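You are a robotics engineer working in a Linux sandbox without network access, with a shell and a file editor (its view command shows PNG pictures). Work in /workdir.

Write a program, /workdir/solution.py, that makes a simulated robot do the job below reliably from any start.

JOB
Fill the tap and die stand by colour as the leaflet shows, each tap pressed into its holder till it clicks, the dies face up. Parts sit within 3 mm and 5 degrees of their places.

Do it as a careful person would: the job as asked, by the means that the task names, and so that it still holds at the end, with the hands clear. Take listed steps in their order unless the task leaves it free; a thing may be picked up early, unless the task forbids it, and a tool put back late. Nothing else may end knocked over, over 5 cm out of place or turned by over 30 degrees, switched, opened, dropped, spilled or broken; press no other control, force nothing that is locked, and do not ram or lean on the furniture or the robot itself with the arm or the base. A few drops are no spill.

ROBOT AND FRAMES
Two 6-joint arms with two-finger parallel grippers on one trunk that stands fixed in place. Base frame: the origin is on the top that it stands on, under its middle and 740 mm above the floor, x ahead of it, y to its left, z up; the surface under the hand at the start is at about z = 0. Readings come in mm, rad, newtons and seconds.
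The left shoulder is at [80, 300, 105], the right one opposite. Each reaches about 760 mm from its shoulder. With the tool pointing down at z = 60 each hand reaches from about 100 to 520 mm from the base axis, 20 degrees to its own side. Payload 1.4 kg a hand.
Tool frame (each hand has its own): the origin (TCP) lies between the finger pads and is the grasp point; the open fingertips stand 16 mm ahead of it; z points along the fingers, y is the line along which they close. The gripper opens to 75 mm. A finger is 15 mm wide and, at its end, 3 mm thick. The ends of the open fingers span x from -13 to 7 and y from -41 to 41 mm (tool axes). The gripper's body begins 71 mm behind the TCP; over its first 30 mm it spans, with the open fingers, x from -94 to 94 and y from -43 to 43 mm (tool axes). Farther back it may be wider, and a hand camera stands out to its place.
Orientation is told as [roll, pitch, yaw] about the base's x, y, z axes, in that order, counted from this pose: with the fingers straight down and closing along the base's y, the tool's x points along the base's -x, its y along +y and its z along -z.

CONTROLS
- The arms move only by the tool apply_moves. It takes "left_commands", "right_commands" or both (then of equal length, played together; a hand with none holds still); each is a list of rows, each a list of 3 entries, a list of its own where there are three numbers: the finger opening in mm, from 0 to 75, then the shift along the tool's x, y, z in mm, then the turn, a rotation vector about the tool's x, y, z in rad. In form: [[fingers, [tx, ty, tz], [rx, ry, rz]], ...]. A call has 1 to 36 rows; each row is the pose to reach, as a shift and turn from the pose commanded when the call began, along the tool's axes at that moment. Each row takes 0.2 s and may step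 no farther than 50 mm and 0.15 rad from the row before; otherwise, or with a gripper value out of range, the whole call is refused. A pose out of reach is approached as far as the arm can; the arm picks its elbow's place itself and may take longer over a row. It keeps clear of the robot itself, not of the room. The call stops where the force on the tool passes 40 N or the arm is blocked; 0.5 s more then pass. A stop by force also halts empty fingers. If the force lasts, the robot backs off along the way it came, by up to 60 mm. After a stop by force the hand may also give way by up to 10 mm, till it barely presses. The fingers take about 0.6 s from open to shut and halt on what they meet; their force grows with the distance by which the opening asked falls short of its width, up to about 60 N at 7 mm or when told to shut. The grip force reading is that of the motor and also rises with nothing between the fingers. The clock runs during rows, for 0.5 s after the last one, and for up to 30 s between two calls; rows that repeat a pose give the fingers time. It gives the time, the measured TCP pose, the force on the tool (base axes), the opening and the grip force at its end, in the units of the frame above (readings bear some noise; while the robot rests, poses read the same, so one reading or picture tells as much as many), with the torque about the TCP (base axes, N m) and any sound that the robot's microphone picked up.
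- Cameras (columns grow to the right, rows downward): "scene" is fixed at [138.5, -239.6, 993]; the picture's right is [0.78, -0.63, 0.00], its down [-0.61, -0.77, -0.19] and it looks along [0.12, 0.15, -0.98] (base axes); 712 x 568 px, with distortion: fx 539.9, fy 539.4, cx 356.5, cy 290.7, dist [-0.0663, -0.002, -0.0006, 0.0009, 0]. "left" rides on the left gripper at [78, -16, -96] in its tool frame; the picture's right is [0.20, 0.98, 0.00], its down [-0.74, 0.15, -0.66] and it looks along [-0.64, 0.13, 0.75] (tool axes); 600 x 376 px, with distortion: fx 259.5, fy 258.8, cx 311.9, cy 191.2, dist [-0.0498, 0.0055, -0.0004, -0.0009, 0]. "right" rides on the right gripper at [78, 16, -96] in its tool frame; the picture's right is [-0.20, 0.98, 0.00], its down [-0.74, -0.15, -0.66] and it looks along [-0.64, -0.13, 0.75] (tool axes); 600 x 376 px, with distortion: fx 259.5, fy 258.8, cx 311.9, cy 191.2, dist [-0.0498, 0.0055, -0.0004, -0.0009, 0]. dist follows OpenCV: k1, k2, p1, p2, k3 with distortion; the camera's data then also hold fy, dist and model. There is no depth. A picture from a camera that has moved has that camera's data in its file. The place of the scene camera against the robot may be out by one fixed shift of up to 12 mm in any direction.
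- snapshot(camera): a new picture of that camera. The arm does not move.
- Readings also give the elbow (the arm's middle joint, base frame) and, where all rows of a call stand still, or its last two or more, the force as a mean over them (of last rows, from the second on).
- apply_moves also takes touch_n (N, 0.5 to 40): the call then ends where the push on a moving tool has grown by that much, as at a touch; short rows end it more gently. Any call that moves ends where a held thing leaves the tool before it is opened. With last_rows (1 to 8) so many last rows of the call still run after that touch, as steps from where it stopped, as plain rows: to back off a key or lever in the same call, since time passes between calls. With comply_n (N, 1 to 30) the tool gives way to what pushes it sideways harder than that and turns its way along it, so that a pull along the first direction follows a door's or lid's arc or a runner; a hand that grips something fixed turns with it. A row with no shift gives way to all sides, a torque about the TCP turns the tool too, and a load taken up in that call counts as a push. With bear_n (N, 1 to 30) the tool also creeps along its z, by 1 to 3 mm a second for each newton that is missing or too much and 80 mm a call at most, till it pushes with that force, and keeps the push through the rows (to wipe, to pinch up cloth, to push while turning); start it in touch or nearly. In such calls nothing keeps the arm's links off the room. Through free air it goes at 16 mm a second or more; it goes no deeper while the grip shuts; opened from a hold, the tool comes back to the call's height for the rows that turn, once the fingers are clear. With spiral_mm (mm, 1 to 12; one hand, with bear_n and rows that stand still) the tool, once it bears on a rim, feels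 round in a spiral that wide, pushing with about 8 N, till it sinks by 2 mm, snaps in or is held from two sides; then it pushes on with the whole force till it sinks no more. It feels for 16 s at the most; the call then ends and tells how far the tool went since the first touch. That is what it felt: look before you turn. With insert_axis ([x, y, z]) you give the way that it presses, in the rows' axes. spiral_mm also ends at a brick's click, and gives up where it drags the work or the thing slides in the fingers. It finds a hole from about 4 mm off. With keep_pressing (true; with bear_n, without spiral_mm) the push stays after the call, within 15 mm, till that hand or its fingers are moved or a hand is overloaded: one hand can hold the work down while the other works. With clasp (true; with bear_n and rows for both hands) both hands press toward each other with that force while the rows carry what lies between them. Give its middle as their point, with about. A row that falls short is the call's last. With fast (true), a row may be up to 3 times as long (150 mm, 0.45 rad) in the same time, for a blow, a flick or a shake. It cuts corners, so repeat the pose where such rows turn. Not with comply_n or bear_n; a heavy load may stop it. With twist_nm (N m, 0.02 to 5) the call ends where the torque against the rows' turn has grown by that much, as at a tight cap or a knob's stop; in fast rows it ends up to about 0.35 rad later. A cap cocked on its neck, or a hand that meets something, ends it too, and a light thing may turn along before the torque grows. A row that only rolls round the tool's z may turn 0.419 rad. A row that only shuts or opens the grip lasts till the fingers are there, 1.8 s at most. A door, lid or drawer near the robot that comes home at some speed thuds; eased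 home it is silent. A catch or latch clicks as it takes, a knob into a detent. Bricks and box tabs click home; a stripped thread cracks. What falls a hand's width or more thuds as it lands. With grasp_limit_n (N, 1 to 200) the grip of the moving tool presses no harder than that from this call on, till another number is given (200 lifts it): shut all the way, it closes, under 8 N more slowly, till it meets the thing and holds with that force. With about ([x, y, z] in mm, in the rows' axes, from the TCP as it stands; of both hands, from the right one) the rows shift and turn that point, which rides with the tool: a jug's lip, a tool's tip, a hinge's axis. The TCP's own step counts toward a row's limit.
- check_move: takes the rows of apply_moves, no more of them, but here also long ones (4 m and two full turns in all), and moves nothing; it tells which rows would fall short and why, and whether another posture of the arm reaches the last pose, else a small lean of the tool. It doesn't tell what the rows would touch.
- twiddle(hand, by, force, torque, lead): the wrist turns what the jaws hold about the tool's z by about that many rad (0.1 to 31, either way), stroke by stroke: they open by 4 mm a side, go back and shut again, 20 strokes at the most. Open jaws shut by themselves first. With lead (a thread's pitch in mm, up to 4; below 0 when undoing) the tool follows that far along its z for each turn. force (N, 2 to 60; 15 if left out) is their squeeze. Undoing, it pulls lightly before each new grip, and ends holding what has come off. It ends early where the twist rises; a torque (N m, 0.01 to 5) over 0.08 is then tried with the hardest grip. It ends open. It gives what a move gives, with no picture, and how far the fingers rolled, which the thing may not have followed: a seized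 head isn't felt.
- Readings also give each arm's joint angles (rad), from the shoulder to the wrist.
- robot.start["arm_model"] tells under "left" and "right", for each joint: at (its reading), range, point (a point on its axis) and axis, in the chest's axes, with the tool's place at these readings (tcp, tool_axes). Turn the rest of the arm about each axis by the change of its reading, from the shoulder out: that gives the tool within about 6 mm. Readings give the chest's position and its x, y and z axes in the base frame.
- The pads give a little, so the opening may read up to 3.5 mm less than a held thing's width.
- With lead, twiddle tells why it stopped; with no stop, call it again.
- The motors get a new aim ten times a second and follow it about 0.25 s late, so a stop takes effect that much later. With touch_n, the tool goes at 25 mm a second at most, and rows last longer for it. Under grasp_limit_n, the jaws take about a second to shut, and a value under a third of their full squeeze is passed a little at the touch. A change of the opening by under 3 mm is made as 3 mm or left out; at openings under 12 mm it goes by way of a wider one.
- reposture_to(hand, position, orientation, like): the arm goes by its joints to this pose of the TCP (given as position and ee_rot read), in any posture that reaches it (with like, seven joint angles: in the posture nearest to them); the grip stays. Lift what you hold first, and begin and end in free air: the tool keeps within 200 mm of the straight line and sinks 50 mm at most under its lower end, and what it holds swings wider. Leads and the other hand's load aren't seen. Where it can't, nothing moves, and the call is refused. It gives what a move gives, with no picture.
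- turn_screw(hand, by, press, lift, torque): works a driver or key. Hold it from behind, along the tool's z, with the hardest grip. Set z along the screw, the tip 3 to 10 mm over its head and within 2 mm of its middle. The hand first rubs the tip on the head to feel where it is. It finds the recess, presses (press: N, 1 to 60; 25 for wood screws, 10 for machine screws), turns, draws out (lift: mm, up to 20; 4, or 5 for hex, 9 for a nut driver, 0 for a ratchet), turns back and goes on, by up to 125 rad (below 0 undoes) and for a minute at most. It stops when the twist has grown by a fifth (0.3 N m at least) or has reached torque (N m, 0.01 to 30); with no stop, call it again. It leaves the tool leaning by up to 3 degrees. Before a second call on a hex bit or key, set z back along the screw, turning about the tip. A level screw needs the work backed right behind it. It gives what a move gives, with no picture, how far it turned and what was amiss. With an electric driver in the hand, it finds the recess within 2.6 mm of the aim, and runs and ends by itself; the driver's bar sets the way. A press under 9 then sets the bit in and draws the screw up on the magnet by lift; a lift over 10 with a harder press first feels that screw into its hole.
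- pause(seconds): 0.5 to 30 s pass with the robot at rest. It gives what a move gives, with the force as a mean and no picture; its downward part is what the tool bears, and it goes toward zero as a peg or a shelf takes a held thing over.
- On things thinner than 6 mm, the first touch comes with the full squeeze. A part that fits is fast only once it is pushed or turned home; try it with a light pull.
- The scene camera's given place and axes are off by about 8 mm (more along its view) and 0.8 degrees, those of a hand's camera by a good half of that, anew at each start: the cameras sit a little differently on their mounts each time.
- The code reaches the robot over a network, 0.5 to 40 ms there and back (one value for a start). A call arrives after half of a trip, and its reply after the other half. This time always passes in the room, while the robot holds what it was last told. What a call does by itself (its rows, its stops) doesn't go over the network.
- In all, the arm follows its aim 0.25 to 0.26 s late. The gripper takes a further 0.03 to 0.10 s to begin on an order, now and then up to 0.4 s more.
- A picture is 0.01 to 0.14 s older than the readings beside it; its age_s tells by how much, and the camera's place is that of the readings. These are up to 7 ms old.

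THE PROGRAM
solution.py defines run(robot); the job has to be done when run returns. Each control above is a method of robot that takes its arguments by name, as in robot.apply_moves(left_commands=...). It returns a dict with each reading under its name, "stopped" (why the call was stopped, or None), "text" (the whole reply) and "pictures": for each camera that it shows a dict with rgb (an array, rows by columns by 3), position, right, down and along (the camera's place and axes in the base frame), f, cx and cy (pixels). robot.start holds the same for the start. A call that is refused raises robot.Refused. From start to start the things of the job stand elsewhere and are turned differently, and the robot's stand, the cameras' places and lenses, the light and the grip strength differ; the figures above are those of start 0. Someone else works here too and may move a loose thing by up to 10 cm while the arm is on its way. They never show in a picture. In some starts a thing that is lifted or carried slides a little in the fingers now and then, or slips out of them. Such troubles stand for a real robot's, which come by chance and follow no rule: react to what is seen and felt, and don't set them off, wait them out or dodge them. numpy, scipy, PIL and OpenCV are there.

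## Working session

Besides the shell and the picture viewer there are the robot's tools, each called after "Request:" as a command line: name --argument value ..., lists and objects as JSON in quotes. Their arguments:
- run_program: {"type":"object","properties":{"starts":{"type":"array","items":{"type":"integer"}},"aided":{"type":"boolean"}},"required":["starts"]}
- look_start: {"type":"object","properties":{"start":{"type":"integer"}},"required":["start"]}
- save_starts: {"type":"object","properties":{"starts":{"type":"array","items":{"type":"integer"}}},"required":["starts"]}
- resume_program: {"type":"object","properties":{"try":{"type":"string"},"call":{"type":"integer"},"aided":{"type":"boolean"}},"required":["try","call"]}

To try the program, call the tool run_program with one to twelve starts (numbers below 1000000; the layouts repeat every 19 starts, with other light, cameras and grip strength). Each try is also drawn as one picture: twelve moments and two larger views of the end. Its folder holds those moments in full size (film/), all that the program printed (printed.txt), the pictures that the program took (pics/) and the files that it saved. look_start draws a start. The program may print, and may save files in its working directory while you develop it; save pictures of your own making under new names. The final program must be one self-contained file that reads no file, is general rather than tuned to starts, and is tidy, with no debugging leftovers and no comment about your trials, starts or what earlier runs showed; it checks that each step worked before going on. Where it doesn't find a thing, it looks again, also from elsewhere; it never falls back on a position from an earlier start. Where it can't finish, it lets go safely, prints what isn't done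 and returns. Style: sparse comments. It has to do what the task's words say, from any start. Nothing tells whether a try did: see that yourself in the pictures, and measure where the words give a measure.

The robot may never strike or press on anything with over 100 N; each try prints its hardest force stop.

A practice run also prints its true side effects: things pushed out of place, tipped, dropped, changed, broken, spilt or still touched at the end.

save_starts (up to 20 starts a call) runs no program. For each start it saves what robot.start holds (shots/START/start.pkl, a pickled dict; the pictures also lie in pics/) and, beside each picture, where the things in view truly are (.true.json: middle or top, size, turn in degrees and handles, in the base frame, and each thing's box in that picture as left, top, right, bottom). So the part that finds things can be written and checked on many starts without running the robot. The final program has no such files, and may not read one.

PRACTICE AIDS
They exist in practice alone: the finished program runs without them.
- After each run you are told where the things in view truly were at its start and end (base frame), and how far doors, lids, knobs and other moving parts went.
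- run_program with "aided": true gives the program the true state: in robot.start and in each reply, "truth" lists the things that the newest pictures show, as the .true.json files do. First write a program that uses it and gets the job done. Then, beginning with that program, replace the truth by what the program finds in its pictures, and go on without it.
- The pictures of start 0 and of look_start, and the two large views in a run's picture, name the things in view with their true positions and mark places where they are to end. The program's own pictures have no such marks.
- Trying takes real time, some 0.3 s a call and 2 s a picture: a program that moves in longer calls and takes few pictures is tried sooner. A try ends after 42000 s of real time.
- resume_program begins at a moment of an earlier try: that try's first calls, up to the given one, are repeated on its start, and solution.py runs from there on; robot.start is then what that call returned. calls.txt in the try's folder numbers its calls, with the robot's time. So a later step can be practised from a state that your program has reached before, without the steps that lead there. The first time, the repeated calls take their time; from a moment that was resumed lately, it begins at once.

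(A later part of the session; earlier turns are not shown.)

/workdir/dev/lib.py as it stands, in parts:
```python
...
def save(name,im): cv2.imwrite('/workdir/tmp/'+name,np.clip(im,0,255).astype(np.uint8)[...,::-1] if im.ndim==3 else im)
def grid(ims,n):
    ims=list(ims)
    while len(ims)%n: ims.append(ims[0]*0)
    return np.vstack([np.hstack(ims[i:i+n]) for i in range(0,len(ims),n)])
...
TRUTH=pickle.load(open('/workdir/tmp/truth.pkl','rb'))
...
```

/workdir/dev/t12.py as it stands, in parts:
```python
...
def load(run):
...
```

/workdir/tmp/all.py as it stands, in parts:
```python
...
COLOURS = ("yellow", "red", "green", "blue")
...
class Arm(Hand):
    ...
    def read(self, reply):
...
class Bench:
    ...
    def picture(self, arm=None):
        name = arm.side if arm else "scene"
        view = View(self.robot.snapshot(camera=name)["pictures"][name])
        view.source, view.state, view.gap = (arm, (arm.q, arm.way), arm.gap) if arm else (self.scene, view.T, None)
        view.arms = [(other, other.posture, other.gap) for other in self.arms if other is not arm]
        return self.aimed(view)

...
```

```bash
cd /workdir; cat src/g_job.py
```

```text
# ---------------------------------------------------------------- the job

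class Job:
    def __init__(self, robot):
        self.bench = Bench(robot)
        self.planner = Planner(self.bench)
        self.arm = self.held = self.witness = self.lost = None
        self.done = set()

    def other(self, arm):
        return self.bench.arms[arm is self.bench.arms[0]]

    def travel(self, arm, T):
        goal = arm.chain.ik(T)
        corners = None if goal is None else self.planner.route(arm, goal, arm.gap, self.held if arm is self.arm else None)
        if corners is None:
            raise Snag("no clear way")
        arm.run(corners)

    def park(self, arm):
        if norm(arm.parking[:3, 3] - arm.T[:3, 3]) > 30:
            self.travel(arm, arm.parking)

    def visit(self, arm, poses):
        """Takes an empty hand to the first of some poses that it can get to."""
        for T in itertools.islice(poses, 3):
            corners = self.planner.route(arm, arm.chain.ik(T), 75)
            if corners is not None:
                arm.opening = 75
                arm.run(corners)
                return True
        return False

    # ------------------------------------------------------------ seeing

    def spot(self, arm, shape, reach):
        """Where a hand's camera sees a part that should be at its known place."""
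        bench = self.bench
        view, T = bench.look(arm), bench.things[shape].T
        fit = bench.match(view, shape, T, reach, (0.005, 0.005, 0.005, 4, 4, 0.6 if isinstance(shape, Tap) else 2))
        say("  spot", round(fit.support, 2), round(fit.count), fit.T[:3, 3] - T[:3, 3])  #D
        show(view, [(shape, fit.T)], "spot")  #D
        if not bench.sure(fit):
            return None
        if norm(fit.T[:2, 3] - T[:2, 3]) > 5:
            bench.things[shape] = Thing(shape, shifted(T, (fit.T[:3, 3] - T[:3, 3]) * (1, 1, 0)))
        return shifted(T, fit.T[:3, 3] - T[:3, 3])

    def search(self, shape, near):
        """Looks for a part round the place where it was last, then over the whole bench."""
        bench, views = self.bench, []
        bench.things.pop(shape, None)
        arms = sorted(bench.arms, key=lambda arm: norm(near[:2] - arm.chain.base))
        stops = [(arm, self.planner.vantages(arm, near * (1, 1, 0), (65, 55, 45), (270, 330))) for arm in arms]
        stops += [(arm, [arm.lookout(*lookout[:5])]) for arm in arms for lookout in bench.LOOKOUTS]
        for i, (arm, poses) in enumerate(stops):
            self.park(self.other(arm))
            if self.visit(arm, poses):
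                views += [bench.look(arm)] + ([bench.picture()] if i % 4 == 1 else [])
                if bench.discover(views[-5:], shape):
                    say("  found", bench.things[shape].T[:3, 3], bench.log)  #D
                    return True
        return False

    def in_hand(self, view):
        """The held part's pose; it can only shift and turn in the plane of the pads."""
        arm, (shape, held) = self.arm, self.held
        pad = shape.hold(0)[0]
        G = arm.T @ pose(None, pad)

        def fit(T, shift, turn):
            S = np.kron(np.eye(2), T[:3, :3].T) @ rigid_sensitivity(G, T[:3, 3])
            # A holder's black stub is left out, as it merges with the hole behind it.
            sleeve = [(Plinth, T @ flat(0, 0, -8))] * isinstance(shape, Holder)
            return Fit(view, shape, T, S @ np.diag(np.square([0.01, turn, 0.01, shift, 0.5, shift])) @ S.T, sleeve, (4, 3, 2))

        best = stayed = fit(arm.T @ held, 0.8, 0.012)
        if stayed.support < 0.85:
            for turn in (0, 0.12, -0.12, 0.25, -0.25, 0.4, -0.4):
                T = G @ pose(rot([0, turn, 0])) @ inv(G) @ arm.T @ held
                slid = fit(best_shift(view, shape, T, disc(12, 1.0)[:, [0, 2, 1]] @ G[:3, :3].T), 3, 0.08)
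                if slid.count > max(best.count, 1.15 * stayed.count + 3) and self.bench.sure(slid):
                    best = slid
        D = inv(arm.T) @ best.T  #D
        say("  in hand" if best is stayed else "  SLID", round(best.support, 2), round(best.count), D[:3, 3] - held[:3, 3], rotvec(D[:3, :3] @ held[:3, :3].T) * 1e3)  #D
        if best is not stayed:
            self.held = shape, inv(arm.T) @ best.T
        return inv(arm.T) @ best.T if self.bench.sure(best) else held

    def sight_seat(self):
        """From one picture: the middle of the seat's rim, and the held part's pose."""
        bench, arm, shape = self.bench, self.arm, self.held[0]
        view = bench.look(arm, self.held)
        held = self.in_hand(view)
        carried = [(shape, arm.T @ held)]
        fit = bench.match(view, bench.stand.shape, bench.stand.T, 0, [0.005] * 3 + [2, 2, 1.5], bench.others(None) + carried)
        stand = fit.T if fit.support > 0.6 and fit.count > 15 else bench.stand.T
        rim = at(stand, shape.place + UP * shape.depth)
        items = [(bench.stand.shape, stand)]  #D
        say("  stand", round(fit.support, 2), round(fit.count), rim - at(bench.stand.T, shape.place + UP * shape.depth))  #D
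        if isinstance(shape, Tap):
            holder = bench.shapes[4 + shape.colour]
            seat = stand @ flat(*holder.place)
            fit = bench.match(view, holder, seat, 0, (0.01, 0.01, 0.01, 0.8, 0.8, 0.4), bench.others(holder) + carried)
            say("  holder", round(fit.support, 2), round(fit.count), at(fit.T, UP * holder.height) - rim)  #D
            seat = fit.T if bench.sure(fit) else seat
            items.append((holder, seat))  #D
            rim = at(seat, UP * holder.height)
            if self.witness:
                held = self.second_sight(holder, seat, held, view.eye)
        show(view, [(shape, arm.T @ held)] + items, "seat")  #D
        compare(shape, arm.T @ held, rim)  #D
        return rim, held

    def second_sight(self, holder, seat, held, eye):
        """The other hand's camera tells what the carrying hand's cannot: how far away the tap is from it."""
        bench, shape, T = self.bench, self.held[0], self.arm.T @ held
        view = bench.picture(self.witness)
        fit = bench.match(view, holder, seat, 6, (0.003, 0.003, 0.003, 3, 3, 2), bench.others(holder) + [(shape, T)])
        say("  witness holder", round(fit.support, 2), round(fit.count), fit.T[:3, 3] - seat[:3, 3])  #D
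        if not bench.sure(fit):
            return held
        view.T = shifted(view.T, seat[:3, 3] - fit.T[:3, 3])
        ring = UP * shape.ring
        ray, across = unit(at(T, ring) - eye), self.arm.T[:3, 1]
        axes = T[:3, :3].T @ np.c_[ray, across]
        S = np.c_[np.r_[0, 0, 0, 3 * axes[:, 0]], 0.02 * np.r_[axes[:, 1], cross(ring, axes[:, 1])]]
        start = best_shift(view, shape, T, np.linspace(-7, 7, 15)[:, None] * ray, bench.others(shape))
        fit = Fit(view, shape, start, S @ S.T + np.diag(np.square([0.002] * 3 + [0.1, 0.1, 0.6])), bench.others(shape), (3, 2, 2))
        say("  witness tap", round(fit.support, 2), round(fit.count), fit.T[:3, 3] - T[:3, 3])  #D
        show(view, [(shape, fit.T), (holder, seat)], "witness")  #D
        if fit.support < 0.5 or fit.count < 10:
            return held
        shift = ray * ((at(fit.T, ring) - at(T, ring)) @ ray)
        return inv(self.arm.T) @ shifted(fit.T, at(T, ring) + shift - at(fit.T, ring))

    def seated(self, view, shape):
        """Whether a picture shows a part in its place; None where it cannot tell."""
        bench = self.bench
        fit = bench.match(view, bench.stand.shape, bench.stand.T, 0, [0.005] * 3 + [2, 2, 1.5])
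        home = (fit.T if fit.support > 0.6 and fit.count > 15 else bench.stand.T) @ flat(*shape.place)
        lean = 0.05 if isinstance(shape, Die) else 0.015
        fit = bench.match(view, shape, home, 3, (lean, lean, 0.005, 1.5, 1.5, 1.5))
        aside, tilt = norm(cross(fit.T[:3, 3] - home[:3, 3], unit(view.eye - home[:3, 3]))), angle(fit.T[:3, 2], home[:3, 2])
        say("  seated?", shape.name, round(fit.support, 2), round(fit.count), round(fit.shown, 2), round(aside, 1), round(tilt, 1))  #D
        show(view, [(shape, fit.T)], "seated")  #D
        if fit.shown < 0.3:
            return None
        return bool(fit.support > 0.45 and aside < (3 if isinstance(shape, Tap) else 2.2) and tilt < 3.2)

    def verify(self, arm, shape):
        """Whether a part sits in its place; a doubtful picture is outvoted by two others."""
        votes = [self.seated(self.bench.look(arm), shape)]
        for turns in ((0, 20, -20), (45, -45, 30, -30, 0)):
            if votes == [True] or votes.count(False) == 2:
                break
            middle = at(self.bench.home(shape), UP * shape.height / 2)
            if self.visit(arm, self.planner.vantages(arm, middle, (45, 55, 38), (180, 220, 270), turns)):
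                votes.append(self.seated(self.bench.look(arm), shape))
        return votes.count(True) > votes.count(False)

    # ------------------------------------------------------------ handling

    def pick(self, shape, move):
        bench, arm = self.bench, move.arm
        self.park(self.other(arm))
        arm.opening = opening(shape)
        self.travel(arm, backed(move.grasp, Planner.APPROACH))
        T = self.spot(arm, shape, 20)
        if T is None:
            self.lost = bench.things.pop(shape).T[:3, 3]
        if T is None or norm((move.grasp @ move.held - T)[:2, 3]) > 8:
            raise Snag("the part is not where it was")
        pad = shape.hold(0)[0]
        for back in (14, 0):
            G = T @ inv(move.held)
            arm.slide(backed(G, back))
            if not back:
                arm.settle(pad, at(G, pad), 1.6, 1.3)
                say("  at grasp", at(inv(arm.T), at(G, pad)) - pad)  #D
            seen = self.spot(arm, shape, 6)
            T = T if seen is None else seen
        arm.grip(0)
        say("  gap", arm.gap, arm.reply[arm.side + "_gripper_force"])  #D
        if not -4.5 < arm.gap - 2 * shape.radius < 2:
            arm.grip(opening(shape))
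            arm.slide(backed(arm.T, Planner.APPROACH))
            raise Snag("the grasp missed")
        held = inv(arm.T) @ T
        point = at(inv(held), pad) * UP
        R = turn_onto(held[:3, 2], held[:3, 2] * (1, 0, 1)) @ held[:3, :3]
        self.arm, self.held = arm, (shape, pose(R, at(held, point) * (1, 0, 1) - R @ point))
        del bench.things[shape]
        self.done.discard(shape)
        view = bench.look(arm, self.held)
        self.held = shape, self.in_hand(view)
        show(view, [(shape, arm.T @ self.held[1])], "gripped")  #D
        arm.load = shape.weight, at(self.held[1], UP * shape.height / 2)
        arm.doubt = np.maximum(arm.doubt, 0.4)
        arm.slide(shifted(arm.T, UP * self.planner.lift(shape, T)), 8)

    def put(self, target):
        bench, arm, (shape, held) = self.bench, self.arm, self.held
        cost, G = self.planner.placing(arm, shape, held, target)
        if not np.isfinite(cost):
            raise Snag("no way to set the part down")
        self.travel(arm, shifted(G, UP * self.planner.lift(shape, target)))
        if bench.on_stand(target[:3, 3]):
            self.insert()
        else:
            foot = held[:3, 3]
            arm.slide(shifted(G, UP * 5))
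            for z in (-2, -6):
                arm.dip(foot, z)
            target = flat(*at(arm.T, foot)[:2])
        self.let_go(target)

    def let_go(self, T):
        arm, shape = self.arm, self.held[0]
        self.held = self.witness = arm.load = None
        arm.follow([arm.q], free=False)
        arm.grip(opening(shape))
        arm.doubt = np.maximum(arm.doubt, 0.4)
        self.bench.things[shape] = Thing(shape, T)
        arm.slide(backed(arm.T, Planner.APPROACH))

    def upright(self, held, p):
        """The tool's pose, turned as little as need be, that holds the part upright with its foot at p."""
        R = turn_onto(self.arm.T[:3, :3] @ held[:3, 2], UP) @ self.arm.T[:3, :3]
        return pose(R, p - R @ held[:3, 3])

    def align(self, offset):
        """Brings the part's foot just over its seat, by sight."""
        arm = self.arm
        for turn in range(6):
            rim, held = self.sight_seat()
            foot = held[:3, 3]
            along = arm.descent(foot)
            goal = rim + offset + 4.5 * along
            miss, tilt = goal - at(arm.T, foot), angle((arm.T @ held)[:3, 2], UP)
            aside = norm(miss - along * miss[2])
            say("  miss", miss - along * miss[2], miss[2], "tilt", round(tilt, 1))  #D
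            if tilt > 6:
                raise Snag("the part has turned in the fingers")
            if aside < 0.6 + 0.2 * turn and abs(miss[2]) < 3.5 and tilt < 2.5:
                return rim, held
            if norm(miss) > 6 or tilt > 2:
                arm.slide(self.upright(held, goal + UP))
            arm.settle(foot, goal, 0.5, 2.5, along)
        raise Snag("the part cannot be brought over its seat")

    def insert(self):
        arm, shape = self.arm, self.held[0]
        if isinstance(shape, Tap) and not self.witness:
            other, own = self.other(arm), unit((arm.T @ arm.mount)[:2, 2])
            poses = self.planner.vantages(other, self.bench.home(shape)[:3, 3] + UP * 45, (38, 48), (230, 290, 360, 450))
            if self.visit(other, (T for T in poses if abs(unit((T @ other.mount)[:2, 2]) @ own) < 0.8)):
                self.witness = other
        ahead = unit((arm.T @ arm.mount)[:3, 2] * (1, 1, 0))
        arm.clicked = False
        for forward, sideways in ((0, 0), (0, 0), (-1.5, 0), (1.5, 0), (0, 1.5), (0, -1.5), (-3, 0), (3, 0)):
            rim, held = self.align(forward * ahead + sideways * cross(UP, ahead))
            foot = held[:3, 3]
            if self.enter(rim, foot) and (isinstance(shape, Die) or self.sink(rim, held)):
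                return
            arm.follow([arm.q], free=False)
            arm.slide(shifted(arm.T, UP * (rim[2] + 7 - at(arm.T, foot)[2])))
        raise Snag("the part does not go in")

    def enter(self, rim, foot):
        """Lowers the part, and tells whether it went past the rim."""
        arm, shape = self.arm, self.held[0]
        enough = 2.4 if isinstance(shape, Die) else 4.5
        for z in (-5, -9, -12):
            arm.dip(foot, rim[2] + z)
            say("  lower", z, at(arm.T, foot) - rim)  #D
            if z < -5 and at(arm.T, foot)[2] < rim[2] - enough:
                return True
        if not isinstance(shape, Die):
            arm.press(foot, 0, 7)
            say("  nudge", at(arm.T, foot) - rim)  #D
        return at(arm.T, foot)[2] < rim[2] - enough - 1

    def sink(self, rim, held):
        """Leads a holder or tap down its hole, and tells whether it got to the bottom."""
        arm, foot = self.arm, held[:3, 3]
        for depth in (12, 19, 24, 24):
            arm.slide(self.upright(held, rim - UP * depth), 4, free=False)
            say("  sink", depth, at(arm.T, foot) - rim, arm.reply[arm.side + "_force"], arm.clicked)  #D
            if depth > 20 and at(arm.T, foot)[2] < rim[2] - 16:
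                return isinstance(self.held[0], Holder) or self.click(foot)
        return False

    def click(self, point):
        """Presses ever harder until the tap is heard to click."""
        arm, force = self.arm, 0
        while force < 36 and not arm.clicked:
            arm.press(point, force, max(force + 4.4, 10))
            force = max(force + 4.4, 10)
            say("  press", force, at(arm.T, point), arm.reply[arm.side + "_force"], arm.clicked)  #D
        if force:
            arm.press(point, force, 0)
        self.in_hand(self.bench.picture(arm))  #D
        return arm.clicked

    # ------------------------------------------------------------ the order of work

    def recover(self):
        """Gets the working hand out of contact, and notes a part that is lost."""
        arm = self.arm
        if self.held and arm.gap < 3:
            self.lost = at(arm.T, self.held[1][:3, 3])
            self.held = self.witness = arm.load = None
        for arm in self.bench.arms:
            with contextlib.suppress(Snag):
                if arm is self.arm and self.held:
                    arm.slide(shifted(arm.T, UP * np.clip(70 - at(arm.T, self.held[1][:3, 3])[2], 0, 25)), 8)
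                elif arm.T[2, 3] < 130 and arm.gap < 3:
                    arm.grip(30)

    def fill(self, shape):
        """Brings one part to its place, in as many moves as it takes."""
        bench = self.bench
        for attempt in range(8):
            try:
                if not self.held:
                    if shape not in bench.things and not self.search(shape, self.lost):
                        return
                    bench.explain()
                    move = self.planner.choose(shape)
                    if move is None:
                        return
                    say(shape.name, move.arm.side, describe(move.grasp), round(move.cost, 1), move.target[:3, 3])  #D
                    self.pick(shape, move)
                self.put(move.target)
                truth(shape)  #D
                if bench.on_stand(move.target[:3, 3]):
                    if self.verify(move.arm, shape):
                        self.done.add(shape)
                        return
                    self.lost = bench.things.pop(shape).T[:3, 3]
            except Snag as snag:
                say("SNAG", snag)  #D
                truth(shape)  #D
                self.recover()

    def work(self):
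        bench = self.bench
        if not bench.survey():
            return
        self.lost = bench.stand.T[:3, 3]
        for shape in bench.shapes:
            if not isinstance(shape, Tap) or bench.shapes[4 + shape.colour] in self.done:
                save_state(self)  #D
                self.fill(shape)
                if self.held:
                    return
        for arm in bench.arms:
            self.park(arm)
        print("not done:", [shape.name for shape in bench.shapes if shape not in self.done])
```

```bash
cd /workdir; for f in mk.sh rec.py e10.py e11.py e7.py lib.py smoke.py sum.py sv.py t21.py t28.py t32.py t33.py; do echo "=== $f"; cat dev/$f; done
```

```text
=== mk.sh
#!/bin/sh
cd /workdir; cat src/[a-z]_*.py "$@" > solution.py; python3 -c "import ast;ast.parse(open('solution.py').read())"; wc -l solution.py
=== rec.py


import pickle, time, traceback
np.set_printoptions(precision=1, suppress=True, linewidth=200)
class Recorder:
    def __init__(s, robot):
        s.robot, s.start, s.Refused, s.log = robot, robot.start, robot.Refused, [('start', {}, robot.start)]
    def __getattr__(s, name):
        def call(**kw):
            r = getattr(s.robot, name)(**kw); s.log.append((name, kw, r)); return r
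        return call
    def dump(s):
        pickle.dump(s.log, open('log.pkl', 'wb'))
REC = None; SHOWN = []; NOTES = []; T0 = time.time()
def say(*a):
    NOTES.append('%4d ' % (len(REC.log) - 1 if REC else 0) + ' '.join(str(round(x, 2) if isinstance(x, float) else x) for x in a))
def describe(G):
    return '(yaw %d tilt %d)' % (np.degrees(np.arctan2(-G[0, 1], G[1, 1])), round(np.degrees(np.arctan2(-G[2, 0], -G[2, 2]))))
def truth(shape):
    c, k = shape.name.split(); name = c + {'die': ' banded die', 'holder': ' tap holder', 'tap': ' ringed tap'}[k]
    for t in REC.log[-1][2].get('truth') or []:
        if t['name'] == name: say('  TRUE', name, t['centre'], 'tilt', t['tilt'], t['foot_top_z'])
def remark(r):
    ex = [l for l in r.get('text', '').split('\n') if not l.startswith(('left_', 'right_', 'chest', 'clock')) and 'joints allow' not in l and l.strip()]
    if REC and len(REC.log) > 1 and (ex or r.get('stopped')): say('REMARK', r.get('stopped'), ex)
def compare(shape, T, rim):
    tr = {t['name']: t for t in REC.log[-1][2].get('truth') or []}
    c, k = shape.name.split()
    if k == 'tap' and c + ' ringed tap' in tr and c + ' tap holder' in tr:
        say('  ERR', np.array(tr[c + ' ringed tap']['centre']) - tr[c + ' tap holder']['centre'] - UP * 23 - (at(T, UP * shape.height / 2) - rim))
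    name = c + {'die': ' banded die', 'holder': ' tap holder'}.get(k, '')
    if name in tr: say('  ERR', np.array(tr[name]['centre']) - at(T, UP * shape.height / 2), 'rim', rim)
def show(view, items, tag):
    SHOWN.append((len(REC.log) - 1, tag, view.T.copy(), [(s.name, T.copy()) for s, T in items]))
def finish():
    REC.dump(); pickle.dump(SHOWN, open('shown.pkl', 'wb')); open('notes.txt', 'w').write('\n'.join(NOTES) + '\n')
    print('real time %.0f' % (time.time() - T0))
class _P(pickle.Pickler):
    def persistent_id(s, o):
        if isinstance(o, type) and globals().get(o.__name__) is o and o.__module__ == Job.__module__: return o.__name__
        if type(o).__name__ == 'Recorder': return 'REC'
class _U(pickle.Unpickler):
    def persistent_load(s, n): return globals()[n]
def save_state(job, folder='.'):
    job.bench.views = None; field, job.bench.ground.field = job.bench.ground.field, None
    _P(open('%s/state_%d.pkl' % (folder, len(REC.log) - 1), 'wb')).dump(job)
    job.bench.ground.field = field
def load_state(path):
    return _U(open(path, 'rb')).load()
=== e10.py


def run(robot):
    global REC
    REC = Recorder(robot)
    try:
        Job(REC).work()
    except Exception: say(traceback.format_exc()); print(traceback.format_exc())
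    finish()
=== e11.py


def run(robot):
    global REC
    REC = Recorder(robot)
    try: Job(REC).bench.survey()
    except Exception: print(traceback.format_exc()[-300:])
    finish()
=== e7.py


class Exp(Job):
    def insert(self, arm, target):
        shape = self.held[0]
        rng = np.random.default_rng(shape.colour)
        for k in range(5):
            rim, held = self.sight_seat(arm, target)
            foot, R = held[:3, 3], arm.T[:3, :3]
            R = turn_onto(R @ held[:3, 2], UP) @ R
            arm.slide(pose(R, rim + UP * 4 + (k < 3) * (rng.uniform(-4, 4, 3) + UP * 6) - R @ foot))
        rim, held = self.sight_seat(arm, target)
        self.held = shape, held
        def note(tag):
            r = arm.reply; t = r['text']
            say(tag, 't', r['clock'], at(arm.T, foot) - rim, 'tilt', round(angle((arm.T @ held)[:3, 2], UP), 1), r[arm.side + '_force'], r['stopped'],
                [l for l in t.split('\n') if not l.startswith(('left', 'right', 'chest', 'clock'))], [k for k in r if not k.startswith(('left', 'right', 'chest'))])
        note('before')
        axis = (arm.T[:3, :3].T @ -UP).tolist()
        still = {arm.side + '_commands': [[0, [0, 0, 0], [0, 0, 0]]] * 3}
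        arm.read(arm.robot.apply_moves(**still, bear_n=[8, 15, 28, 28][shape.colour], spiral_mm=5, insert_axis=axis)); note('spiral')
        self.sight_seat(arm, target); truth(shape)
        arm.read(arm.robot.apply_moves(**still)); note('still')
        if not arm.clicked:
            arm.read(arm.robot.apply_moves(**{arm.side + '_commands': [[0, [0, 0, 0], [0, 0, 0]]] * 20}, bear_n=28, spiral_mm=2, insert_axis=axis)); note('press')
            self.sight_seat(arm, target); truth(shape)
            arm.read(arm.robot.apply_moves(**still)); note('still')
        arm.clicked = False
        arm.aim = arm.q.copy()


def run(robot):
    global REC
    REC = Recorder(robot)
    try:
        job = load_state('/workdir/runs/010_start95/state_509.pkl'); job.__class__ = Exp
        for s in job.bench.shapes[8:]:
            s.k[1:3] -= 1.9
            job.fill(s)
    except Exception: say(traceback.format_exc())
    finish()
=== lib.py
import glob,pickle,json,os,sys,time
_src=''.join(open(f).read() for f in sorted(glob.glob('/workdir/src/[a-z]_*.py')))
open('/workdir/tmp/all.py','w').write(_src)
exec(compile(_src,'/workdir/tmp/all.py','exec'))
exec(open('/workdir/dev/rec.py').read())
np.set_printoptions(precision=2,suppress=True,linewidth=170)
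def save(name,im): cv2.imwrite('/workdir/tmp/'+name,np.clip(im,0,255).astype(np.uint8)[...,::-1] if im.ndim==3 else im)
def grid(ims,n):
    ims=list(ims)
    while len(ims)%n: ims.append(ims[0]*0)
    return np.vstack([np.hstack(ims[i:i+n]) for i in range(0,len(ims),n)])
def overlay(view,items,centre=None,w=130,h=110,s=4,others=()):
    if centre is None: x=y=0; w,h=view.size
    else:
        c=view.project(centre); x=int(np.clip(c[0]-w//2,0,view.size[0]-w)); y=int(np.clip(c[1]-h//2,0,view.size[1]-h))
    im=cv2.resize(view.rgb[y:y+h,x:x+w]*(0.6+0.4*view.open[y:y+h,x:x+w,None]).astype(np.float32),None,fx=s,fy=s,interpolation=cv2.INTER_CUBIC).clip(0,255).astype(np.uint8)
    for shape,T in items:
        rows=exposed(view,shape,T,others)[0]
        if not len(rows): continue
        for p in view.project(at(T,rows[:,:3])):
            cv2.circle(im,tuple((((p-[x,y]+.5)*s-.5)*16).astype(int).tolist()),20 if s>1 else 12,(255,0,255),-1,cv2.LINE_AA,4)
    return im[::-1,::-1] if view.size[1]<400 else im
class Replay:
    class Refused(Exception): pass
    def __init__(s,run):
        s.log=pickle.load(open(glob.glob(f'/workdir/runs/{run}/log.pkl')[0],'rb')); s.start=s.log[0][2]; s.i=0
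    def __getattr__(s,name):
        def call(**kw):
            s.i+=1; assert s.log[s.i][0]==name,(s.i,name,s.log[s.i][0]); return s.log[s.i][2]
        return call
TRUTH=pickle.load(open('/workdir/tmp/truth.pkl','rb'))
def tname(shape):
    c,k=shape.name.split(); return c+{'die':' banded die','holder':' tap holder','tap':' ringed tap'}[k]
def topmap(b):
    im=np.repeat(np.clip(255-b.ground.top*1.5,0,255)[...,None],3,2).astype(np.uint8).copy()
    im=cv2.resize(im,None,fx=2,fy=2,interpolation=cv2.INTER_NEAREST)
    for s,t in b.things.items():
        p=((t.T[:2,3]-b.ground.grid[0,0])/2.5).astype(int); cv2.circle(im,(int(p[1]),int(p[0])),int(s.radius/2.5),[(220,200,0),(255,0,0),(0,170,0),(0,0,255)][s.colour],1)
    return im[::-1,::-1]
=== smoke.py
exec(open('/workdir/dev/lib.py').read())
run=sys.argv[1] if len(sys.argv)>1 else '013_start95'
class Loose(Replay):
    def __getattr__(s,name):
        def call(**kw):
            key=kw.get('camera') or list(kw)[0]
            for j in range(s.i+1,min(s.i+40,len(s.log))):
                n,k,r=s.log[j]
                if n==name and (k.get('camera') or list(k)[0])==key: s.i=j; return r
            raise KeyboardInterrupt
        return call
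save_state=lambda job:None
REC=Recorder(Loose(run)); t=time.time()
try: Job(REC).work()
except KeyboardInterrupt: pass
print('\n'.join(NOTES[-int(sys.argv[2]) if len(sys.argv)>2 else -6:])); print(len(REC.log),time.time()-t)
=== sum.py
import sys,glob,re,pickle,collections
for d in sorted(glob.glob(f'/workdir/runs/{sys.argv[1]}_*')):
    try: L=open(d+'/notes.txt').read().split('\n')
    except Exception: print(d,'no notes'); continue
    print('==',d.split('/')[-1],open(d+'/printed.txt').read().strip().replace('\n',' | ')[-300:])
    out=[];cur=None
    for l in L:
        m=re.match(r'\s*(\d+) (\w+ (die|holder|tap)) (left|right) \((.*?)\) (\S+) (\[.*\])',l)
        if m: cur=dict(n=m[1],name=m[2],arm=m[4][0],g=m[5].replace('yaw ','').replace(' tilt ','/'),cost=m[6],miss=0,low=0,ev=[],f=''); out.append(cur); continue
        if cur is None: continue
        if ' miss [' in l: cur['miss']+=1
        if 'lower -5' in l: cur['low']+=1
        if ' press ' in l: cur['f']=l.split()[2]+('c' if 'True' in l else '!')
        if 'SNAG' in l or 'SLID' in l or 'found' in l or 'REMARK' in l and 'snap' not in l: cur['ev'].append(' '.join(l.split())[:int(sys.argv[2]) if len(sys.argv)>2 else 70])
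        if 'seated?' in l: cur['ev'].append('S'+'/'.join(l.split()[i] for i in(4,7,8)))
    print('; '.join(f"{c['n']} {c['name'][0]}{c['name'].split()[1][0]} {c['arm']}{c['g']} c{c['cost']} m{c['miss']} l{c['low']} {c['f']} {' '.join(c['ev'])}" for c in out))
=== sv.py
exec(open('/workdir/dev/lib.py').read())
import multiprocessing as mp
def one(d):
    run=d.split('/')[-1]; n=int(run.split('start')[1]); t=time.time()
    b=Bench(Replay(run)); logs={}
    disc0=Bench.discover
    def disc1(s,views,shape,*a,**k):
        r=disc0(s,views,shape,*a,**k); logs[shape]=s.log; return r
    b.discover=lambda *a,**k: disc1(b,*a,**k)
    if not b.survey(): return run+' NO STAND'
    tr=TRUTH[n%19]
    E={s:b.things[s].T[:2,3]-tr[tname(s)]['centre'][:2] for s in b.shapes if s in b.things}
    m=np.median(list(E.values()),0)
    out=f'{run} L{n%19} {time.time()-t:.0f}s shift {m.round(0)} worst {max(norm(e-m) for e in E.values()):.0f} '
    out+='rack %s'%(b.rack[:2,3]-m-np.mean([tr[tname(s)]['centre'][:2] for s in b.shapes[8:]],0)).round(0)
    for s in b.shapes:
        L=sorted([x[0] for x in logs[s] if s not in E or x[0]==max(y[0] for y in logs[s]) or norm(x[1]-b.things[s].T[:2,3])>20],reverse=True)+[0,0]
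        if s not in E or norm(E[s]-m)>6 or L[0]<0.5 or L[1]>0.5*L[0]: out+=f' [{s.name} {None if s not in E else (E[s]-m).round(0)} {[(float(a),b_.tolist()) for a,b_ in sorted(logs[s],key=lambda x:-x[0])[:3]]}]'
    del b.discover; job=Job.__new__(Job); job.bench=b; job.planner=Planner(b); b.robot=None
    for a in b.arms: a.robot=None
    b.views=None; b.ground.field=None
    _P(open(f'/workdir/tmp/b{n}.pkl','wb')).dump(job)
    return out
if __name__=='__main__':
    ds=[d for a in sys.argv[1:] for d in sorted(glob.glob(f'/workdir/runs/{a}*'))]
    with mp.get_context('fork').Pool(2) as p:
        for o in p.imap(one,ds): print(o,flush=True)
=== t21.py
exec(open('/workdir/dev/lib.py').read())
run=sys.argv[1]; calls=[int(a) for a in sys.argv[2:]]
log=pickle.load(open(f'/workdir/runs/{run}/log.pkl','rb')); shown=pickle.load(open(f'/workdir/runs/{run}/shown.pkl','rb'))
S={s.name:s for s in [k(c) for k in (Die,Holder,Tap) for c in range(4)]+[Stand()]}
ims=[];raw=[]
for n,tag,T,items in shown:
    if n in calls:
        pic=list(log[n][2]['pictures'].values())[0]
        v=View(pic); v.T=T
        its=[(S[a],b) for a,b in items]
        ims.append(overlay(v,its,its[0][1][:3,3]+UP*12,w=90,h=110,s=5))
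        v.rgb=np.asarray(pic['rgb'],np.float32)
        raw.append(overlay(v,[],its[0][1][:3,3]+UP*12,w=90,h=110,s=5))
save('a.png',grid(ims+raw,len(ims)))
=== t28.py
exec(open('/workdir/dev/lib.py').read())
run=sys.argv[1]; calls=[int(a) for a in sys.argv[2:]]
log=pickle.load(open(f'/workdir/runs/{run}/log.pkl','rb')); shown=pickle.load(open(f'/workdir/runs/{run}/shown.pkl','rb'))
S={s.name:s for s in [k(c) for k in (Die,Holder,Tap) for c in range(4)]+[Stand()]}
ims=[]
for c in calls:
    v=View(list(log[c][2]['pictures'].values())[0]); its=[]
    for n,tag,T,items in shown:
        if n==c: v.T=T; its+=[(S[a],b) for a,b in items]
    im=overlay(v,its,s=1).copy(); cv2.putText(im,str(c),(5,20),0,0.6,(255,255,0),2); ims.append(cv2.resize(im,(600,376)))
save('a.png',grid(ims,min(3,len(ims))))
=== t32.py
exec(open('/workdir/dev/lib.py').read())
for run in ('015_start200','015_start201','015_start202'):
    job=load_state(f'/workdir/runs/{run}/state_42.pkl'); b=job.bench; p=job.planner; s=b.shapes[0]; b.explain()
    T=b.things[s].T; tr=TRUTH[int(run[-3:])%19]
    print(run,T[:3,3],'err',np.array([b.things[x].T[:2,3]-tr[tname(x)]['centre'][:2] for x in b.shapes if x in b.things]).round(0).tolist())
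    for arm in b.arms:
        print(' ',arm.side,[(describe(G),round(c,1),round(p.placing(arm,s,inv(G)@T,b.home(s))[0],1)) for c,G in p.grasps(arm,s,T)])
    print('  spots',[(x[:2,3],round(p.direct(s,x,b.home(s)).cost,1)) for x in p.free_spots(s)])
log=pickle.load(open('/workdir/runs/015_start201/log.pkl','rb'))
for i in range(44,53):
    if log[i][0]=='apply_moves': r=log[i][2]; print(i,r['right_position'],r['right_force'],r['right_joint angles'])
=== t33.py
exec(open('/workdir/dev/lib.py').read())
ims=[]
for run in ('015_start200','015_start201','015_start202'):
    job=load_state(f'/workdir/runs/{run}/state_42.pkl'); b=job.bench; p=job.planner; s=b.shapes[0]; b.explain()
    T=b.things[s].T; arm=b.arms[1]; ims.append(topmap(b))
    for tilt in np.radians([20,27,34,40]):
        pad,z=s.hold(tilt); out=[]
        for yaw in p.headings(arm,T)[:7]:
            R=tool_rot(yaw,tilt); G=pose(R,at(T,UP*z)-R@pad); Q=[arm.chain.ik(x) for x in p.line(s,T,G)]
            if any(q is None for q in Q): out.append('-'); continue
            Q=np.array(Q); C,r=arm.balls(Q,opening(s)); g=b.ground.distance(C)-r; near,below=p.clearance(arm,Q,opening(s),None,[s],'table')
            i=np.unravel_index(g.argmin(),g.shape)
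            out.append('m%.2f n%d b%d g%d@%s'%(min(map(arm.chain.margin,Q)),near.min(),below.min(),g.min(),C[i].round().astype(int).tolist()))
        if run[-1]!='2': print(run,round(np.degrees(tilt)),out[:5])
save('a.png',grid(ims,3))
```

```bash
cd /workdir; export OMP_NUM_THREADS=1 OPENBLAS_NUM_THREADS=1; ls runs/016_*/log.pkl; python3 dev/sv.py 016_start210 016_start215 016_start217 016_start223 016_start224
```

```text
runs/016_start210/log.pkl
runs/016_start215/log.pkl
runs/016_start217/log.pkl
runs/016_start223/log.pkl
runs/016_start224/log.pkl
016_start210 L1 27s shift [ 8. -3.] worst 7 rack [-0.  2.] [yellow holder [-7.  0.] [(1.47, [257.0, -348.0]), (-0.35, [278.0, 185.0]), (-0.5, [291.0, 290.0])]] [red holder [-5. -3.] [(2.96, [419.0, -309.0]), (-0.58, [564.0, 259.0])]] [green holder [-7.  3.] [(1.58, [150.0, -312.0])]] [blue holder [-7. -1.] [(2.62, [332.0, -359.0])]]
016_start215 L6 27s shift [ 3. -5.] worst 7 rack [-0.  4.] [yellow holder None [(-0.05, [261.0, -594.0])]] [green holder [-7.  3.] [(0.46, [131.0, -542.0])]] [blue holder [-6. -3.] [(1.24, [450.0, -609.0]), (1.13, [452.0, -611.0]), (0.76, [452.0, -614.0])]]
016_start217 L8 34s shift [-7.  6.] worst 9 rack [-1.  2.] [yellow holder [ 7. -2.] [(1.96, [227.0, -337.0]), (-0.75, [290.0, 175.0]), (-0.85, [258.0, 221.0])]] [red holder [8. 2.] [(3.51, [428.0, -316.0]), (-0.9, [543.0, 278.0])]] [blue holder [9. 0.] [(2.94, [347.0, -379.0]), (-0.91, [326.0, 382.0])]]
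016_start223 L14 36s shift [-11.  -1.] worst 1 rack [-0.  3.]
016_start224 L15 32s shift [-10.  -4.] worst 12 rack [-0.  1.] [blue die [1. 8.] [(3.08, [34.0, 113.0])]] [yellow holder [-9.  4.] [(2.64, [144.0, -246.0])]] [red holder [-11.  -5.] [(2.63, [416.0, -352.0]), (-0.94, [546.0, 254.0])]] [green holder [-12.   0.] [(1.99, [257.0, -356.0])]] [blue holder [-9. -4.] [(3.78, [411.0, -273.0])]]
```

```bash
cd /workdir; export OMP_NUM_THREADS=1 OPENBLAS_NUM_THREADS=1; cat > dev/t35.py <<'E'
exec(open('/workdir/dev/lib.py').read())
for L in range(19):
    tr=TRUTH[L]
    print(L,'stand',[ (k,np.round(v['centre'][:2]).astype(int).tolist()) for k,v in tr.items() if 'stand' in k][:1], 'D',[np.round(tr[c+' banded die']['centre'][:2]).astype(int).tolist() for c in COLOURS],'H',[np.round(tr[c+' tap holder']['centre'][:2]).astype(int).tolist() for c in COLOURS],'T',[np.round(tr[c+' ringed tap']['centre'][:2]).astype(int).tolist() for c in COLOURS])
log=pickle.load(open('/workdir/runs/016_start215/log.pkl','rb'))
ims=[]
for i,(n,k,r) in enumerate(log):
    if n=='snapshot' and k['camera']!='left':
        im=np.asarray(r['pictures'][k['camera']]['rgb']); im=cv2.resize(im if k['camera']=='scene' else im[::-1,::-1],(500,340)).copy(); cv2.putText(im,str(i),(5,20),0,0.6,(255,255,0),2); ims.append(im)
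save('a.png',grid(ims[2:14],4))
E
python3 dev/t35.py
```

```text
0 stand [] D [[612, 63], [226, 153], [418, 154], [186, 59]] H [[290, -361], [514, -192], [177, -210], [508, -326]] T [[393, 54], [264, 36], [457, 63], [329, 45]]
1 stand [] D [[472, 208], [298, 153], [403, 138], [31, 103]] H [[257, -346], [416, -304], [148, -312], [331, -356]] T [[310, 60], [180, 69], [374, 56], [245, 64]]
2 stand [] D [[461, 80], [246, 52], [372, 80], [99, 34]] H [[243, -413], [478, -398], [236, -310], [364, -434]] T [[453, -3], [324, 10], [518, -9], [389, 4]]
3 stand [] D [[512, 96], [242, 71], [366, 77], [212, 182]] H [[211, -413], [483, -348], [202, -289], [349, -415]] T [[402, 6], [272, 6], [467, 6], [337, 6]]
4 stand [] D [[475, 206], [252, 82], [419, 140], [175, -10]] H [[348, -346], [584, -370], [192, -276], [275, -386]] T [[448, 65], [318, 74], [513, 61], [383, 70]]
5 stand [] D [[344, 129], [242, 164], [443, 147], [126, 177]] H [[261, -342], [534, -350], [204, -206], [449, -358]] T [[400, 66], [270, 68], [465, 65], [335, 67]]
6 stand [] D [[563, -126], [320, -103], [430, -126], [173, -167]] H [[270, -623], [454, -359], [135, -540], [453, -603]] T [[402, -194], [272, -194], [467, -194], [337, -194]]
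7 stand [] D [[341, 188], [267, 127], [447, 117], [8, 100]] H [[323, -386], [399, -154], [183, -362], [372, -238]] T [[302, 56], [172, 56], [367, 56], [237, 56]]
8 stand [] D [[409, 270], [244, 126], [462, 146], [112, 103]] H [[227, -341], [427, -324], [212, -118], [346, -385]] T [[340, 54], [210, 52], [405, 55], [275, 53]]
9 stand [] D [[495, 239], [388, 130], [457, 151], [211, 180]] H [[331, -399], [484, -196], [226, -376], [493, -388]] T [[370, 62], [240, 55], [435, 66], [305, 58]]
10 stand [] D [[526, -21], [299, 68], [412, 89], [211, 96]] H [[328, -430], [585, -405], [154, -330], [446, -428]] T [[402, 6], [272, 6], [467, 6], [337, 6]]
11 stand [] D [[582, 79], [302, 73], [491, 96], [155, 47]] H [[254, -361], [480, -307], [343, -440], [488, -433]] T [[402, 6], [272, 6], [467, 6], [337, 6]]
12 stand [] D [[528, -105], [286, -110], [404, -111], [149, -135]] H [[221, -611], [484, -591], [125, -453], [347, -615]] T [[400, -197], [270, -192], [465, -199], [335, -194]]
13 stand [] D [[526, 75], [372, 81], [448, 78], [163, -25]] H [[334, -374], [484, -220], [245, -314], [492, -365]] T [[383, 9], [253, 8], [448, 10], [318, 8]]
14 stand [] D [[496, 104], [230, 89], [430, 82], [108, 27]] H [[428, -390], [513, -453], [238, -251], [265, -404]] T [[437, 9], [307, 7], [502, 9], [372, 8]]
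15 stand [] D [[466, 190], [280, 145], [383, 155], [44, 110]] H [[163, -246], [437, -343], [279, -352], [431, -265]] T [[323, 63], [193, 72], [388, 59], [258, 68]]
16 stand [] D [[492, 187], [312, 104], [426, 86], [113, 54]] H [[238, -354], [561, -396], [228, -181], [484, -243]] T [[368, -8], [239, 3], [433, -14], [304, -3]]
17 stand [] D [[663, 6], [346, 85], [540, 35], [154, 183]] H [[344, -419], [493, -341], [207, -247], [486, -436]] T [[321, 1], [192, -16], [385, 9], [256, -8]]
18 stand [] D [[569, 30], [333, 94], [432, 94], [230, 126]] H [[468, -377], [526, -246], [210, -144], [380, -418]] T [[361, 13], [232, -4], [426, 21], [297, 4]]
```

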